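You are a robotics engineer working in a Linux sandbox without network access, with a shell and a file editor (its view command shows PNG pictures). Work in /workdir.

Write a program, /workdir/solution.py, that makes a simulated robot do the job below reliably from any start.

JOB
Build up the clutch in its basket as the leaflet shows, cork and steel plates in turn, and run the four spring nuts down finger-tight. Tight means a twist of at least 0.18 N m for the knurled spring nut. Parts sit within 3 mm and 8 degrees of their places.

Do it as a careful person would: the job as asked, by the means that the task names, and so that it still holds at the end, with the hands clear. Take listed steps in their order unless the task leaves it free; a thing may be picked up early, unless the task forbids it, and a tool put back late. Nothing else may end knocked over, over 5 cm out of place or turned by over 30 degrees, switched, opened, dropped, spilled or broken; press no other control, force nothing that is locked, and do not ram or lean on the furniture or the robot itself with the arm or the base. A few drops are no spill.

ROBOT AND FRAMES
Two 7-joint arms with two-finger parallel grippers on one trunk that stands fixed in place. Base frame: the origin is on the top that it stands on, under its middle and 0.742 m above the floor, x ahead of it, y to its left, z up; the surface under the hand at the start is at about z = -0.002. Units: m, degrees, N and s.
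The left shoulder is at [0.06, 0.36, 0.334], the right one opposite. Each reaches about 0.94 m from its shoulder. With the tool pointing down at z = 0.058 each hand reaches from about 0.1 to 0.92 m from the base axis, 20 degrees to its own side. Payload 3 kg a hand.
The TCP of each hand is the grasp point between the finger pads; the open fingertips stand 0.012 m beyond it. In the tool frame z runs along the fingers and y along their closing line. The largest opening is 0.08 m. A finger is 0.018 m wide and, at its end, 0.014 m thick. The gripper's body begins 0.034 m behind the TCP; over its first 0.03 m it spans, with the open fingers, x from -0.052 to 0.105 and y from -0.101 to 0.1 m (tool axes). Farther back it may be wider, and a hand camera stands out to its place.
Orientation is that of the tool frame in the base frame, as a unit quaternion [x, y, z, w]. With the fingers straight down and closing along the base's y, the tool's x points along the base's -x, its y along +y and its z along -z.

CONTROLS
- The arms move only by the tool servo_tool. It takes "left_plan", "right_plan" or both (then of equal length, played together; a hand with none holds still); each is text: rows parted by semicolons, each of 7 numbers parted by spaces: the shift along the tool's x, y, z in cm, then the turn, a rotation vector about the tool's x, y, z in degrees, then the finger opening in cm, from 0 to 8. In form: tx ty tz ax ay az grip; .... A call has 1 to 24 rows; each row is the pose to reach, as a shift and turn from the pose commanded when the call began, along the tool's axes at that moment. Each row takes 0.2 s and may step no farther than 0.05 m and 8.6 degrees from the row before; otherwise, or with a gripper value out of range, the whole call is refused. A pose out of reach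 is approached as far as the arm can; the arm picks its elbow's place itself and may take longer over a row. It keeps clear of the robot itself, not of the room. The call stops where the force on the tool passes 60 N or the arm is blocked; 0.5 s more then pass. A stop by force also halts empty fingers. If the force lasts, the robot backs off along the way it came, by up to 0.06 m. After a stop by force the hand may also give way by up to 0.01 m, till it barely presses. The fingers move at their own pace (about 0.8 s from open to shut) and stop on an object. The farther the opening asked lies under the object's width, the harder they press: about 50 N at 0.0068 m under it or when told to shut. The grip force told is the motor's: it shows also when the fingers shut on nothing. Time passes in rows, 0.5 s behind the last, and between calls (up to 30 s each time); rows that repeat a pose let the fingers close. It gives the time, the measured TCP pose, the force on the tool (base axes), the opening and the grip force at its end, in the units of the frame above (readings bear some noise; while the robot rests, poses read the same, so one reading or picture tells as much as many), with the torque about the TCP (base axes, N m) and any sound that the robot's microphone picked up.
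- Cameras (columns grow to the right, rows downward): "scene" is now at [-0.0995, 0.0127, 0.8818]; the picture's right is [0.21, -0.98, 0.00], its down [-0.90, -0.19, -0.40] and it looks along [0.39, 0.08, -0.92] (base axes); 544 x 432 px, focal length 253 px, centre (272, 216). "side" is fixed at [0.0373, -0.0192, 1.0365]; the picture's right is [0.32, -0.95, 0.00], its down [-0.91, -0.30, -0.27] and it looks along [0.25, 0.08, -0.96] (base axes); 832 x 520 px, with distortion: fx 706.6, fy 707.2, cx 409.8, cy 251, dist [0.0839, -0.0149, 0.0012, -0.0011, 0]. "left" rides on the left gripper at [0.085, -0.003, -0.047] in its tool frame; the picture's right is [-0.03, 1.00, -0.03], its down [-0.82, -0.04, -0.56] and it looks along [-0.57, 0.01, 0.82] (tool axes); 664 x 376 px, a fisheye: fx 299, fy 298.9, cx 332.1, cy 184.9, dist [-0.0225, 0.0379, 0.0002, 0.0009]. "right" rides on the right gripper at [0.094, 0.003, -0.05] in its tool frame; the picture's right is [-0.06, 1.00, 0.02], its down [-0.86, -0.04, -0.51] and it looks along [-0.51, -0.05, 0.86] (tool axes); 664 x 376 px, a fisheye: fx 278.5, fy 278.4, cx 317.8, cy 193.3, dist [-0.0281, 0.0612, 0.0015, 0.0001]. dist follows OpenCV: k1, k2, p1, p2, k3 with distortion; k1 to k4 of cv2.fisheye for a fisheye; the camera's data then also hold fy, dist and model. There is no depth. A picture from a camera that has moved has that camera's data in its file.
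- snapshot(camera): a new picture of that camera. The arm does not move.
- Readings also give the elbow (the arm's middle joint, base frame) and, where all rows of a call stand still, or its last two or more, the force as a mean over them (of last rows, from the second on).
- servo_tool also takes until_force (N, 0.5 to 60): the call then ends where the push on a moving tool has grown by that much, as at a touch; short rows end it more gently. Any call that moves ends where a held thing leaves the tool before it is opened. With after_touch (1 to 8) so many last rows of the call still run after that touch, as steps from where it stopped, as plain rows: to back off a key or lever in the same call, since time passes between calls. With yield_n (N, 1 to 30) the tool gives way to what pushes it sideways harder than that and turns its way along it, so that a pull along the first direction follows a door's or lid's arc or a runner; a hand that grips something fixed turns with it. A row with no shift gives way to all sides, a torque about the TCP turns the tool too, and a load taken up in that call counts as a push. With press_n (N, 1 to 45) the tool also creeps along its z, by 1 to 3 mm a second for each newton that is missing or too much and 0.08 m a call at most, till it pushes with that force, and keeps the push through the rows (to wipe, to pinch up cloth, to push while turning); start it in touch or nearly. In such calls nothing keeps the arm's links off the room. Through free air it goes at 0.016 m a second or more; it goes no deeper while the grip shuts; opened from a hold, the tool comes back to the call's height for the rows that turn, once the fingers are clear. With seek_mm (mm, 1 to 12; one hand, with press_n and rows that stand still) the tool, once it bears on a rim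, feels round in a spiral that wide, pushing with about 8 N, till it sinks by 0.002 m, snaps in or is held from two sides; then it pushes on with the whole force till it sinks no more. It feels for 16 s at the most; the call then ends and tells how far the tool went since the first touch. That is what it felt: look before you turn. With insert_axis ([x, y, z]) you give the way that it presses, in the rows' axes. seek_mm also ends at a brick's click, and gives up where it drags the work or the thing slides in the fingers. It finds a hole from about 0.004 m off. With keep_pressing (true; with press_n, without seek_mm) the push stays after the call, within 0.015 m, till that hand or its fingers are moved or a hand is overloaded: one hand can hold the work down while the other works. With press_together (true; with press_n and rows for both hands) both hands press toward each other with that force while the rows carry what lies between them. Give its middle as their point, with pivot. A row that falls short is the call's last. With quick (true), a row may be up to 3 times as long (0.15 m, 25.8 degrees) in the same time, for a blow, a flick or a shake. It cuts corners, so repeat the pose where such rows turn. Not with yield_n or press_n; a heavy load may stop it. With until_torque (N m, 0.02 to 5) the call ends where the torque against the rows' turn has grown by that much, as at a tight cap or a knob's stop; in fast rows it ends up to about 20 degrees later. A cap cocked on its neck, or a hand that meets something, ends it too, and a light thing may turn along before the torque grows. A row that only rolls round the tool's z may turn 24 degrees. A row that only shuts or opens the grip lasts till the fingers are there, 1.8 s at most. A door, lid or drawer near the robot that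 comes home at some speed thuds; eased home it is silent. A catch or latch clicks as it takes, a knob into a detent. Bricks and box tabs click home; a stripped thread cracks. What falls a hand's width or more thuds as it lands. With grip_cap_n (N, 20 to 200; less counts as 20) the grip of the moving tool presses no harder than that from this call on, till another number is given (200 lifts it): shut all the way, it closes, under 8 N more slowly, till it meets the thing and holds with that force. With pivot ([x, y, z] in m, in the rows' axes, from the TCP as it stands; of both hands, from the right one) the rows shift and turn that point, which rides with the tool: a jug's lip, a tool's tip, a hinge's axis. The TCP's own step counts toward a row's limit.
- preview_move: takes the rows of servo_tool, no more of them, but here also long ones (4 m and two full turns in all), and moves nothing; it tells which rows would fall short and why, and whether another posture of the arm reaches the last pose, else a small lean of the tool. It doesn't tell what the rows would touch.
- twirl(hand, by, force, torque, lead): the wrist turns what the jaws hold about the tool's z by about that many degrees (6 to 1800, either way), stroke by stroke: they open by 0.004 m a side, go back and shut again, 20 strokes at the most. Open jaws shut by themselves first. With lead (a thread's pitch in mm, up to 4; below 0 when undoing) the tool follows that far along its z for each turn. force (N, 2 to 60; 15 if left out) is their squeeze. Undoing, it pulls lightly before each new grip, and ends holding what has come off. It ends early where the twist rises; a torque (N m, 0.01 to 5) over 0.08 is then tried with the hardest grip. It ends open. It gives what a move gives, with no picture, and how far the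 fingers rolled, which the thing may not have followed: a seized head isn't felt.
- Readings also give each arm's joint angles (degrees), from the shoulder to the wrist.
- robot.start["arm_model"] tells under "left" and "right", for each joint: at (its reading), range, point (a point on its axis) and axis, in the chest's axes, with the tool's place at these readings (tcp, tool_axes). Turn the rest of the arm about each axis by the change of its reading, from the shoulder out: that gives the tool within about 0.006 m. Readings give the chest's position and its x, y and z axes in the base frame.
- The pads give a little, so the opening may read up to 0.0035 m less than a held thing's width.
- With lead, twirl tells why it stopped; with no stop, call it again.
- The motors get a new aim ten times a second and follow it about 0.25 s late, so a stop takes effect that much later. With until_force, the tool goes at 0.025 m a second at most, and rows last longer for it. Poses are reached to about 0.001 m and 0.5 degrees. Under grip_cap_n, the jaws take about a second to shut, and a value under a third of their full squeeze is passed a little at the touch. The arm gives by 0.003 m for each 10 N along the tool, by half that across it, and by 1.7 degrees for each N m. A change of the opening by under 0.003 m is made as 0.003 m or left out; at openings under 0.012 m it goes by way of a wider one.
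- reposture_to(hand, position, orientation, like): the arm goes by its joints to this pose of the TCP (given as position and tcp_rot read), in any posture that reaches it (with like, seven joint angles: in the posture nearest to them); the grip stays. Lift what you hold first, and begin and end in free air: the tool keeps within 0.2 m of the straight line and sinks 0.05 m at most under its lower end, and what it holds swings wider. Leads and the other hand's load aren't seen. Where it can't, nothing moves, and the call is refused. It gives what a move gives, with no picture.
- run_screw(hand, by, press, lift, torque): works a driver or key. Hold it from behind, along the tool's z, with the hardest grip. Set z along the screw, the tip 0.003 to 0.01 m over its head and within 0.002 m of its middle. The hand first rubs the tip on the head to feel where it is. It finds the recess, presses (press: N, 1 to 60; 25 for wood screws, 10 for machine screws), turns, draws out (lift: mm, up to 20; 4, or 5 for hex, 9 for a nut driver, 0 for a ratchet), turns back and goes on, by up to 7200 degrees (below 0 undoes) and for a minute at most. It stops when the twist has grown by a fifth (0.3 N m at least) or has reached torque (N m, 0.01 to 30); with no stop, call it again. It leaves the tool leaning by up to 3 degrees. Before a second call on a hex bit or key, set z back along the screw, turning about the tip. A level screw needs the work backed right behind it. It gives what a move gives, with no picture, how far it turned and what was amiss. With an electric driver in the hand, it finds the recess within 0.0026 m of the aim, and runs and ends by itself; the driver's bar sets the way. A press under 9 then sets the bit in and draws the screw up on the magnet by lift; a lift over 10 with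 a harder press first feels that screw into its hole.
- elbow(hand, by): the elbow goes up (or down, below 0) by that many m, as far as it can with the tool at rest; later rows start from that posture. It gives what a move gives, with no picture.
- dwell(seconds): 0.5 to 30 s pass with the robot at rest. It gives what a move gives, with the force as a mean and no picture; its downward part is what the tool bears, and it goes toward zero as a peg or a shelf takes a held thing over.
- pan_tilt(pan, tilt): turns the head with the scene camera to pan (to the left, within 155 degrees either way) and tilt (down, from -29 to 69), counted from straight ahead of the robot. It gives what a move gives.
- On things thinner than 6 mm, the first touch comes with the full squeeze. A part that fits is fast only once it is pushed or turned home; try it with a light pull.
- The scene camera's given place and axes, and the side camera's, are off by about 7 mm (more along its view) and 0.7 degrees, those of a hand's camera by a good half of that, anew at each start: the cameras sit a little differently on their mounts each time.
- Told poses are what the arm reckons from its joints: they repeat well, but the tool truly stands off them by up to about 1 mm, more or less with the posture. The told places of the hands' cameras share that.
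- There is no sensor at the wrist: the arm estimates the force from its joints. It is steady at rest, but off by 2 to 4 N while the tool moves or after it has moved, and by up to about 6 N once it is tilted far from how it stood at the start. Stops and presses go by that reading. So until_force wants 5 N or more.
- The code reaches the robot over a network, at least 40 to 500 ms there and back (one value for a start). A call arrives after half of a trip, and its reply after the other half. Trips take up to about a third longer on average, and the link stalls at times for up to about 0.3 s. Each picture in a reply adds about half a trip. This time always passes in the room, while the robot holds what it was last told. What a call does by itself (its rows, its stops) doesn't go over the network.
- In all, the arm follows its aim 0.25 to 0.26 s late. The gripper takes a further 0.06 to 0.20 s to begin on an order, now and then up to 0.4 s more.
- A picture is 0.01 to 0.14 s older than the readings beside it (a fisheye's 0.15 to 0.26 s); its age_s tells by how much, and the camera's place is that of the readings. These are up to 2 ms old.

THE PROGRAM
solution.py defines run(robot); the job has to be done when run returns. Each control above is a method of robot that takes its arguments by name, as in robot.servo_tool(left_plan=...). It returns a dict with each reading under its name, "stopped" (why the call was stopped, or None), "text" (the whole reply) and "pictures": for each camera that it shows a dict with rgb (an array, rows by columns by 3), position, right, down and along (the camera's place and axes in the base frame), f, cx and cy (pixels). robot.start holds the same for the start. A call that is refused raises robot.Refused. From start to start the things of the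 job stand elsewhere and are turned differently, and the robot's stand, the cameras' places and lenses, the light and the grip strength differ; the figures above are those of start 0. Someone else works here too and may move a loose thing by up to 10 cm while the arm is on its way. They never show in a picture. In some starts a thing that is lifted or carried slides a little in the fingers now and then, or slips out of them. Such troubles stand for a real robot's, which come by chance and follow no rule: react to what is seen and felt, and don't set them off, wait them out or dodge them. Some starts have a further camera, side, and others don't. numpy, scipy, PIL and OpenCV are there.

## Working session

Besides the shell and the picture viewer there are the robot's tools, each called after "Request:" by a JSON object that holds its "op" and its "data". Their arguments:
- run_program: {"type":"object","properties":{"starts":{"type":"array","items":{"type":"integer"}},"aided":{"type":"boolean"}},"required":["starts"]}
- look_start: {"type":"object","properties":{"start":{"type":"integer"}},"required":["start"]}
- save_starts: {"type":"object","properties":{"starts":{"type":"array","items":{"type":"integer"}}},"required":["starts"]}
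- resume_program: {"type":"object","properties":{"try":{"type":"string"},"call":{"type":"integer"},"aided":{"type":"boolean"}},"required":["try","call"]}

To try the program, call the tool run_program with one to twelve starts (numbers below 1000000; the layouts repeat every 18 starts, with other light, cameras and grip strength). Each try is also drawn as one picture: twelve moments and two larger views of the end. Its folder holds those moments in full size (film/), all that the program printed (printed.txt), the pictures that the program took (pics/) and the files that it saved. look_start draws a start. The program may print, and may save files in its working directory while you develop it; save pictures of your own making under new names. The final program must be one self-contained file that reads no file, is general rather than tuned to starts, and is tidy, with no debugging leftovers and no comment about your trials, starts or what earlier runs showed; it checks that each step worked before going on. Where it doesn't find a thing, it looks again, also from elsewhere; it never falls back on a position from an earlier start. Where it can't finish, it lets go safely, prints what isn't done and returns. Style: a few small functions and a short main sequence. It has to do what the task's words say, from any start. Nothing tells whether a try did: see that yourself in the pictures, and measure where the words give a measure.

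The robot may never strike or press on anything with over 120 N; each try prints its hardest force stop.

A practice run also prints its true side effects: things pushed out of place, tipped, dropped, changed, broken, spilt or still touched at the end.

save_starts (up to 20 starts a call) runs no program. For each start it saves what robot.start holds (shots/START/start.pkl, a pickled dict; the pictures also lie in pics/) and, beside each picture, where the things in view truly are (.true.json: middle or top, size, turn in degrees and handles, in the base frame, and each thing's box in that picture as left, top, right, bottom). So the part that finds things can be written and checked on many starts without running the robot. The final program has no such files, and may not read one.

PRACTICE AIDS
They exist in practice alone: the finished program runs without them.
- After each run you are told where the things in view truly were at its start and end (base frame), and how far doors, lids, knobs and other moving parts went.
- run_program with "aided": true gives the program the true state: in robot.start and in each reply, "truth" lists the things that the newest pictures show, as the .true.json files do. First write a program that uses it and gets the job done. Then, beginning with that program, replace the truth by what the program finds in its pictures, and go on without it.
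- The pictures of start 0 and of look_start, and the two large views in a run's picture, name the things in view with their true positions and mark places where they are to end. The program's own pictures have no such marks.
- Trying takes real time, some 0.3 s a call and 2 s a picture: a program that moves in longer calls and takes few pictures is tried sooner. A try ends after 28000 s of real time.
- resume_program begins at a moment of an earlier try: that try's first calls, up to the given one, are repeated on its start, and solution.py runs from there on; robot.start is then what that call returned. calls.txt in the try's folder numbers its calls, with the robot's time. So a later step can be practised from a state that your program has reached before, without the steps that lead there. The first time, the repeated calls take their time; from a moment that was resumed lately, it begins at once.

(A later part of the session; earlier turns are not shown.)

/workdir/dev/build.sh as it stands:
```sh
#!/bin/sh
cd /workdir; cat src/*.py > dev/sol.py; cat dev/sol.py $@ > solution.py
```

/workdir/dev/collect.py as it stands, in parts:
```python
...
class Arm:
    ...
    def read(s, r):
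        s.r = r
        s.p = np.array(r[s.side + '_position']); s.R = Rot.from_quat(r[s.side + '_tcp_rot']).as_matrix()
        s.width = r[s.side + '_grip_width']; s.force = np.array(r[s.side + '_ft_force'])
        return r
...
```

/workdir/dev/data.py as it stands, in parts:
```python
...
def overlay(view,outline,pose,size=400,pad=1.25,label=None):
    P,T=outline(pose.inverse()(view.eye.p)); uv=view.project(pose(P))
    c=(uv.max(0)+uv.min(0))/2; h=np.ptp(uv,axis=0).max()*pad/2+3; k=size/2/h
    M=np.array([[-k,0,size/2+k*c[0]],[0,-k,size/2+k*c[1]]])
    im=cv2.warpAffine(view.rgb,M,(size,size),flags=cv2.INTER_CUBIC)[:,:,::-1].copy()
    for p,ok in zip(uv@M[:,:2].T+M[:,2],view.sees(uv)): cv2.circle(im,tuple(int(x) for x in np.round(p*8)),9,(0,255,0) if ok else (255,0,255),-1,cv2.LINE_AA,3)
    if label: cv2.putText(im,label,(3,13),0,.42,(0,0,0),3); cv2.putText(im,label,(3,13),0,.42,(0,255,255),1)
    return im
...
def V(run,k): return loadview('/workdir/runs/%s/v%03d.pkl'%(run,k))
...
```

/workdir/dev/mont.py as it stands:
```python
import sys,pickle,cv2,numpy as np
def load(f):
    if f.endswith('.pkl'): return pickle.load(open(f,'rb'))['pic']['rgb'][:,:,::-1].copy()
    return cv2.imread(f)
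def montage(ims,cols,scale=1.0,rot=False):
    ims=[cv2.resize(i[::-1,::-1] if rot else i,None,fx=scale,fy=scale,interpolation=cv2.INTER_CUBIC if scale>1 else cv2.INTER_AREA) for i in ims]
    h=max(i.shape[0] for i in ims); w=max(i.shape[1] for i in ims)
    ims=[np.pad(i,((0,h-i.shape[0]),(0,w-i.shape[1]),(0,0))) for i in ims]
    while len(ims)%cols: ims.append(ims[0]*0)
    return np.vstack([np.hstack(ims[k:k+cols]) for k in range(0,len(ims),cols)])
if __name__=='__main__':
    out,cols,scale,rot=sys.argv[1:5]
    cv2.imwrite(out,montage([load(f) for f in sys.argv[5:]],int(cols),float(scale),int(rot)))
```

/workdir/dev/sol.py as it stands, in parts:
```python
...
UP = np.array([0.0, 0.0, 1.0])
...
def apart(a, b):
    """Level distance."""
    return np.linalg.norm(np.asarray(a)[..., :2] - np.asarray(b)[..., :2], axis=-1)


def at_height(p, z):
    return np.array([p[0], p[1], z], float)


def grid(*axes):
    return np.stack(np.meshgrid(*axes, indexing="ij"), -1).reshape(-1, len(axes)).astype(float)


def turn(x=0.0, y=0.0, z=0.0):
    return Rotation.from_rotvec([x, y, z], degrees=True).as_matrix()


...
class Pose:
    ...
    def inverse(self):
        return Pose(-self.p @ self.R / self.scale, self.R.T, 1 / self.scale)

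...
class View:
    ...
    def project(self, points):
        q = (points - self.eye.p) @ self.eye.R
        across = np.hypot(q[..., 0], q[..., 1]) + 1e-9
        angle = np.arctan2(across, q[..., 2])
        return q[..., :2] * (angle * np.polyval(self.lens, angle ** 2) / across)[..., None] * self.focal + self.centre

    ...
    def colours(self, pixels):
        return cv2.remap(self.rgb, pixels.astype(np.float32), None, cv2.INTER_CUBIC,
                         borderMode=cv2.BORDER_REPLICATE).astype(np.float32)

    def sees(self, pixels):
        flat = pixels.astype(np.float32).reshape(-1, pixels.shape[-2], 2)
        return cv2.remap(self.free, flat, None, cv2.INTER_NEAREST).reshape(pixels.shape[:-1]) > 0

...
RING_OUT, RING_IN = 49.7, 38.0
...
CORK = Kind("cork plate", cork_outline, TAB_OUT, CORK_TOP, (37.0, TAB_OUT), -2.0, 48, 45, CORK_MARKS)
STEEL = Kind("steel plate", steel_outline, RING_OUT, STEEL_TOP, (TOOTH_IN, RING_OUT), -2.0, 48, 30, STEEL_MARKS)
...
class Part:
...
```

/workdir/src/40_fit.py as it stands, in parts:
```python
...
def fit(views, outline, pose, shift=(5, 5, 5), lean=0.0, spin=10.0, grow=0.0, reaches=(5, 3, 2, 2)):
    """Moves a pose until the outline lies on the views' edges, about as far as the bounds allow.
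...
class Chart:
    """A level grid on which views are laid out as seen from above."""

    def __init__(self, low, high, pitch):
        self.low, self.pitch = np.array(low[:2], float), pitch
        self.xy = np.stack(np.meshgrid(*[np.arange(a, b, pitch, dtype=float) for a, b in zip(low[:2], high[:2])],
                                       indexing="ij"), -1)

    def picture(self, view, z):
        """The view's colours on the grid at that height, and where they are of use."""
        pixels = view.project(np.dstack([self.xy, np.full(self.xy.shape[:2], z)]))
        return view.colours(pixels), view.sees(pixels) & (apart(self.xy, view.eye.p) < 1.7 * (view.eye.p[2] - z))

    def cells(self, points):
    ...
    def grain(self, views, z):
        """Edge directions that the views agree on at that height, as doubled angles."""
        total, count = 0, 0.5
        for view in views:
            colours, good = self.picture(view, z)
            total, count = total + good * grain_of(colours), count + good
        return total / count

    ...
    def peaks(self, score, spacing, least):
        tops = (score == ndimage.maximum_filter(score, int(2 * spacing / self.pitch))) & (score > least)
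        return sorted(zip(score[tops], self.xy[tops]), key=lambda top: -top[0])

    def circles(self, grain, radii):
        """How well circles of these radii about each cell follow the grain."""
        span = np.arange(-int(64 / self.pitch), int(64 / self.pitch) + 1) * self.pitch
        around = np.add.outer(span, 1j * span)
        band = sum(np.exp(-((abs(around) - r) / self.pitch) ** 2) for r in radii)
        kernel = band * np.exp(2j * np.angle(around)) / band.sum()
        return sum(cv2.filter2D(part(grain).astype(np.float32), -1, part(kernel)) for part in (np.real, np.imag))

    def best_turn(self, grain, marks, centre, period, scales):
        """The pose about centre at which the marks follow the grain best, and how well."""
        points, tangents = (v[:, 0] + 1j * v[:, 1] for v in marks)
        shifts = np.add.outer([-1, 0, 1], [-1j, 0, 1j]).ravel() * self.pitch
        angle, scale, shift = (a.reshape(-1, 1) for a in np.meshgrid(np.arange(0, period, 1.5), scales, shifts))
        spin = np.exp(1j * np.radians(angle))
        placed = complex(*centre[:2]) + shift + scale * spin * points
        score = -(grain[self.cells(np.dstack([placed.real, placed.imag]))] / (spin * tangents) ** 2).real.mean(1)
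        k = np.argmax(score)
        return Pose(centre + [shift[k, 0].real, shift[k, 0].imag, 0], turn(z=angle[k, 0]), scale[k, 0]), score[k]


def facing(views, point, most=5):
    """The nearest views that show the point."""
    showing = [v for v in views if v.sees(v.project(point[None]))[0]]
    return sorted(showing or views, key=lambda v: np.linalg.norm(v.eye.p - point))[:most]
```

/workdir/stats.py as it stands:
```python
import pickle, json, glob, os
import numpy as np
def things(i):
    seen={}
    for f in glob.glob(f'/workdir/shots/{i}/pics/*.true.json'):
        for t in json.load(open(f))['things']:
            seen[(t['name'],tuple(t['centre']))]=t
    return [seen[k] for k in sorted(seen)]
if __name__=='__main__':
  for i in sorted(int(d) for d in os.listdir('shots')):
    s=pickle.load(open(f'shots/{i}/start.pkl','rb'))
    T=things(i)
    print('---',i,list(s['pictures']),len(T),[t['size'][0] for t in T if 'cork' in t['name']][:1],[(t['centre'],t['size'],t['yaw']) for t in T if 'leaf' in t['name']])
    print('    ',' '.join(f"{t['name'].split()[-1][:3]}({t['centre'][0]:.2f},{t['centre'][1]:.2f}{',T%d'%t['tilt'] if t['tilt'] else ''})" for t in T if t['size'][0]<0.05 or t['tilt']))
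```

```bash
cd /workdir
python3 - <<'E'
import re
p='src/40_fit.py'; s=open(p).read()
s=s.replace('''    """A level grid on which views are laid out as seen from above."""

    def __init__(self, low, high, pitch):
        self.low, self.pitch = np.array(low[:2], float), pitch
''','''    """A grid on which views are laid out as seen from above, in the base frame or a given one."""

    def __init__(self, low, high, pitch, frame=Pose(np.zeros(3))):
        self.low, self.pitch, self.frame = np.array(low[:2], float), pitch, frame
''')
s=s.replace('''        pixels = view.project(np.dstack([self.xy, np.full(self.xy.shape[:2], z)]))
        return view.colours(pixels), view.sees(pixels) & (apart(self.xy, view.eye.p) < 1.7 * (view.eye.p[2] - z))
''','''        pixels = view.project(self.frame(np.dstack([self.xy, np.full(self.xy.shape[:2], z)])))
        eye = self.frame.inverse()(view.eye.p)
        return view.colours(pixels), view.sees(pixels) & (apart(self.xy, eye) < 1.7 * (eye[2] - z))
''')
s=s.replace('''        return Pose(centre + [shift[k, 0].real, shift[k, 0].imag, 0], turn(z=angle[k, 0]), scale[k, 0]), score[k]
''','''        return self.frame @ Pose(centre + [shift[k, 0].real, shift[k, 0].imag, 0], turn(z=angle[k, 0]), scale[k, 0]), score[k]
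''')
open(p,'w').write(s)
E
sh dev/build.sh; cd dev; cat > t16.py <<'E'
from data import *
from sol import *
import time
def search_plate(views, guess,verbose=True):
    kind, scale, rounds = guess.kind, guess.pose.scale, []
    for tilt in grid(*[np.arange(-32, 33, 8)] * 2):
        if np.hypot(*tilt) > 35: continue
        chart = Chart((-125, -125), (125, 125), 2, Pose(guess.middle, turn(*tilt)))
        for z in range(-32, 33, 4):
            score = chart.circles(chart.grain(views, z), scale * np.array([RING_IN, RING_OUT]))
            rounds += [(chart, at_height(xy, z), top) for top, xy in chart.peaks(score, 10, 0.1)[:3]]
    rounds.sort(key=by_score, reverse=True)
    found = []
    while rounds and len(found) < 8:
        chart, centre, top = rounds[0]
        rounds = [r for r in rounds if np.linalg.norm(r[0].frame(r[1]) - chart.frame(centre)) > 6]
        pose,t = chart.best_turn(chart.grain(views, centre[2]), kind.marks, centre - kind.height * UP, kind.period, [scale])
        found.append(fit(views, kind.outline, pose, lean=6))
        P=found[-1][0]
        if verbose: print('   %.2f %.2f'%(top,t),chart.frame(centre),'->',P.p,'%.0f'%P.tilt,'%.2f'%found[-1][1])
    return max(found, key=by_score)
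if __name__=='__main__':
  ims=[]
  for run,ks,kind,p in (('020_start4',(54,55),STEEL,(289,-150,30)),('020_start0',(64,65),CORK,(243,148,30)),('020_start0',(64,65),CORK,(246,72,40))):
    B=Pose(*pickle.load(open(f'/workdir/runs/{run}/state.pkl','rb'))['B'])
    vs=[V(run,k) for k in ks]; t=time.time()
    print([(x['name'][:5],x['centre'],x['tilt']) for x in vs[0].truth if 'plate' in x['name']])
    P,s=search_plate(vs,Part(kind,Pose(np.array(p,float),scale=B.scale))); print(time.time()-t)
    ims+=[overlay(v,kind.outline,P) for v in vs]
  cv2.imwrite('/workdir/v/a.png',montage(ims,4))
E
grep -o "SEAT [0-9]* pic [0-9]*" ../runs/020_start0/log.txt; python3 t16.py
```

```text
SEAT 0 pic 32
SEAT 1 pic 38
SEAT 2 pic 87
SEAT 3 pic 93
[('cork-', [0.283, 0.01, 0.025], 0), ('tooth', [0.254, -0.219, 0.011], 4), ('cork-', [0.305, 0.344, 0.017], 0), ('tooth', [0.399, -0.316, 0.016], 0), ('cork-', [0.445, 0.293, 0.017], 0), ('press', [0.436, 0.174, 0.024], 0)]
   0.52 0.24 [ 254.   -219.     11.01] -> [ 254.96 -218.66   11.14] 4 0.70
   0.47 0.20 [ 256.   -217.77   17.45] -> [ 254.98 -218.65   11.17] 4 0.70
   0.41 0.18 [ 258.86 -217.     22.74] -> [ 254.96 -218.63   11.19] 4 0.70
   0.41 0.16 [ 251.87 -221.      3.92] -> [ 254.96 -218.67   11.11] 4 0.70
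   0.37 0.14 [ 263.19 -213.81   30.57] -> [ 265.79 -211.55   32.38] 10 0.22
   0.35 0.14 [ 247.73 -222.73   -1.99] -> [ 250.44 -221.18    2.03] 6 0.42
   0.34 0.15 [ 254.   -225.12   13.63] -> [ 254.99 -218.69   11.15] 4 0.70
   0.33 0.13 [ 265.74 -217.     10.72] -> [ 264.16 -217.25   10.1 ] 17 0.21
9.51874566078186
[('cork-', [0.246, 0.072, 0.027], 0), ('tooth', [0.247, 0.073, 0.029], 0), ('cork-', [0.247, 0.131, 0.028], 19), ('tooth', [0.362, -0.244, 0.018], 0), ('cork-', [0.385, 0.366, 0.019], 0), ('press', [0.376, 0.251, 0.025], 0)]
   0.24 0.07 [233.6  117.     0.52] -> [235.16 116.81  -2.12] 4 0.39
   0.23 0.11 [237.25 105.    12.12] -> [236.72 104.32   8.45] 5 0.39
   0.23 0.09 [237.8   99.    16.08] -> [238.97  98.68  12.97] 6 0.41
   0.23 0.07 [236.    63.    35.51] -> [239.21  61.94  32.82] 4 0.34
   0.23 0.16 [246.    79.    35.51] -> [247.11  76.61  34.74] 2 0.47
   0.22 0.16 [246.    73.    39.51] -> [247.5   72.48  37.84] 1 0.48
   0.21 0.10 [249.06  67.    38.74] -> [248.49  64.02  36.07] 7 0.41
   0.21 0.09 [244.    87.    27.51] -> [246.41  86.52  27.03] 3 0.45
8.622781038284302
[('cork-', [0.246, 0.072, 0.027], 0), ('tooth', [0.247, 0.073, 0.029], 0), ('cork-', [0.247, 0.131, 0.028], 19), ('tooth', [0.362, -0.244, 0.018], 0), ('cork-', [0.385, 0.366, 0.019], 0), ('press', [0.376, 0.251, 0.025], 0)]
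   0.23 0.10 [236.6  107.    10.52] -> [237.68 104.54   8.48] 5 0.40
   0.23 0.20 [247.    71.    41.51] -> [247.62  70.46  39.37] 1 0.49
   0.23 0.11 [237.15 101.    14.48] -> [238.72 100.23  11.76] 6 0.41
   0.23 0.12 [245.    81.    33.51] -> [246.94  79.4   32.61] 2 0.47
   0.21 0.10 [240.25  91.    22.12] -> [240.02  90.89  18.75] 8 0.41
   0.21 0.06 [257.    41.    65.51] -> [256.67  41.55  60.62] 4 0.35
   0.21 0.08 [235.    71.    29.51] -> [236.91  69.86  26.54] 5 0.36
   0.21 0.03 [259.     9.12  64.99] -> [258.72  10.02  63.11] 8 0.36
8.766968488693237
```

```bash
cd /workdir/dev; cat > t17.py <<'E'
from t16 import *
ims=[]
for run,ks,kind,p in (('020_start0',(86,87),CORK,(243,148,30)),('020_start0',(92,93),STEEL,(246,72,40)),('020_start0',range(64,82),CORK,(243,148,30))):
    B=Pose(*pickle.load(open(f'/workdir/runs/{run}/state.pkl','rb'))['B'])
    vs=facing([V(run,k) for k in ks],np.array(p,float),4); t=time.time()
    print([(x['name'][:5],x['centre'],x['tilt']) for x in vs[0].truth if 'plate' in x['name']])
    P,s=search_plate(vs,Part(kind,Pose(np.array(p,float),scale=B.scale))); print(time.time()-t)
    ims+=[overlay(v,kind.outline,P) for v in vs]
cv2.imwrite('/workdir/v/a.png',montage(ims,4))
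E
python3 t17.py
```

```text
[('cork-', [0.246, 0.072, 0.027], 0), ('tooth', [0.247, 0.073, 0.029], 0), ('cork-', [0.247, 0.131, 0.028], 19), ('tooth', [0.362, -0.244, 0.018], 0), ('cork-', [0.246, 0.071, 0.041], 11), ('press', [0.376, 0.251, 0.025], 0)]
   0.34 0.10 [246.    70.95  40.88] -> [246.59  71.8   39.09] 11 0.52
   0.29 0.31 [246.   131.38  27.95] -> [246.69 131.06  26.04] 19 0.60
   0.29 0.05 [248.    69.    47.51] -> [246.69  70.85  44.85] 3 0.34
   0.26 0.01 [248.62  79.62  40.39] -> [246.74  77.9   37.46] 11 0.29
   0.26 0.07 [244.87  66.13  31.9 ] -> [244.37  67.09  28.43] 10 0.27
   0.25 0.06 [256.87  74.56  42.12] -> [253.58  72.7   39.44] 18 0.27
   0.25 0.04 [257.52  82.52  41.3 ] -> [254.59  82.94  38.65] 33 0.26
   0.25 0.09 [242.29  62.71  27.7 ] -> [241.56  62.92  23.35] 10 0.29
10.021716117858887
[('cork-', [0.246, 0.072, 0.026], 0), ('tooth', [0.247, 0.073, 0.029], 0), ('cork-', [0.247, 0.131, 0.028], 19), ('tooth', [0.246, 0.071, 0.044], 11), ('cork-', [0.246, 0.071, 0.041], 11), ('press', [0.376, 0.251, 0.025], 0)]
   0.28 0.19 [247.    70.45  44.83] -> [246.67  71.39  42.69] 11 0.57
   0.28 0.11 [247.   131.74  28.04] -> [246.53 131.89  26.8 ] 20 0.39
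   0.25 0.13 [250.67  65.16  43.34] -> [253.16  66.29  42.68] 17 0.26
   0.25 0.15 [244.41  67.59  36.53] -> [245.32  66.79  34.01] 13 0.35
   0.24 0.15 [237.07  48.93  23.63] -> [239.56  47.33  22.81] 32 0.24
   0.24 0.12 [249.61  61.26  36.81] -> [252.79  62.84  35.54] 30 0.25
   0.23 0.14 [244.39  58.83  33.4 ] -> [246.62  57.49  33.31] 24 0.26
   0.23 0.14 [249.79  68.21  50.24] -> [247.78  65.45  46.97] 13 0.23
9.338964939117432
[('cork-', [0.246, 0.072, 0.027], 0), ('tooth', [0.247, 0.073, 0.029], 0), ('cork-', [0.247, 0.131, 0.028], 19), ('tooth', [0.362, -0.244, 0.018], 0), ('cork-', [0.385, 0.366, 0.019], 0), ('press', [0.376, 0.251, 0.025], 0)]
   0.37 0.28 [248.   131.38  27.95] -> [247.13 130.72  26.93] 19 0.75
   0.32 0.13 [248.   129.5   21.99] -> [246.18 130.61  18.53] 10 0.37
   0.30 0.28 [248.   130.84  34.77] -> [247.43 130.79  29.46] 22 0.53
   0.25 0.16 [248.79 130.64  44.59] -> [246.84 130.63  37.25] 26 0.33
   0.25 0.17 [243.37 134.88  24.17] -> [243.62 134.66  21.34] 26 0.36
   0.24 0.10 [249.17 130.42  14.81] -> [249.07 130.19  12.32] 17 0.35
   0.24 0.05 [236.66  67.33  51.66] -> [238.94  65.92  47.72] 17 0.25
   0.24 0.12 [248.    71.5   36.92] -> [246.46  72.97  32.83] 7 0.44
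14.830423593521118
```

View /workdir/v/a.png

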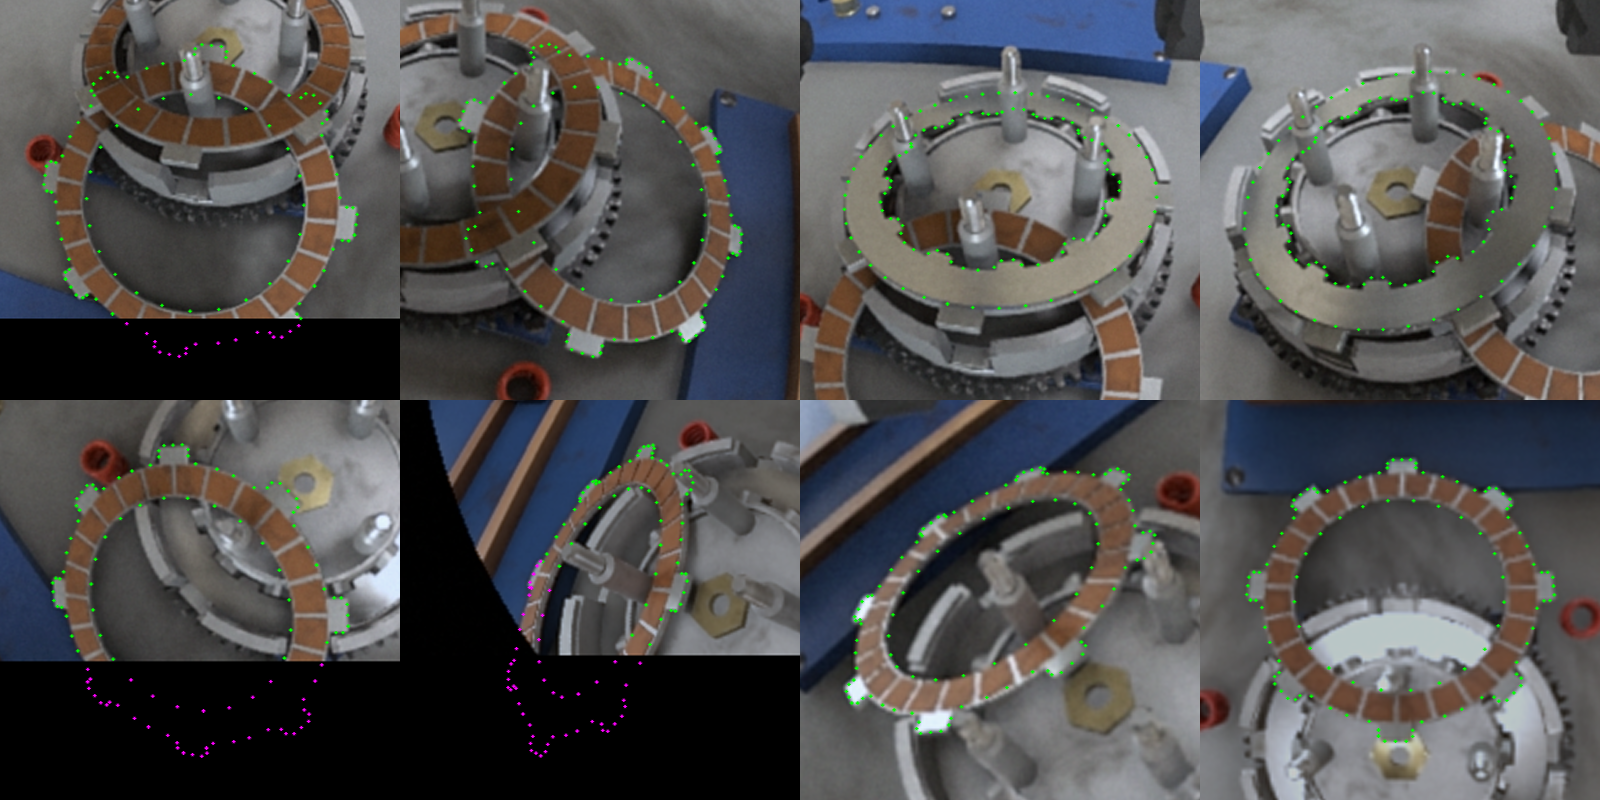

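```bash
cd /workdir && grep -n "frame" src/40_fit.py && ls runs | tail -2
```

```text
66:    """A grid on which views are laid out as seen from above, in the base frame or a given one."""
68:    def __init__(self, low, high, pitch, frame=Pose(np.zeros(3))):
69:        self.low, self.pitch, self.frame = np.array(low[:2], float), pitch, frame
75:        pixels = view.project(self.frame(np.dstack([self.xy, np.full(self.xy.shape[:2], z)])))
76:        eye = self.frame.inverse()(view.eye.p)
120:        return self.frame @ Pose(centre + [shift[k, 0].real, shift[k, 0].imag, 0], turn(z=angle[k, 0]), scale[k, 0]), score[k]
020_start21
020_start4
```

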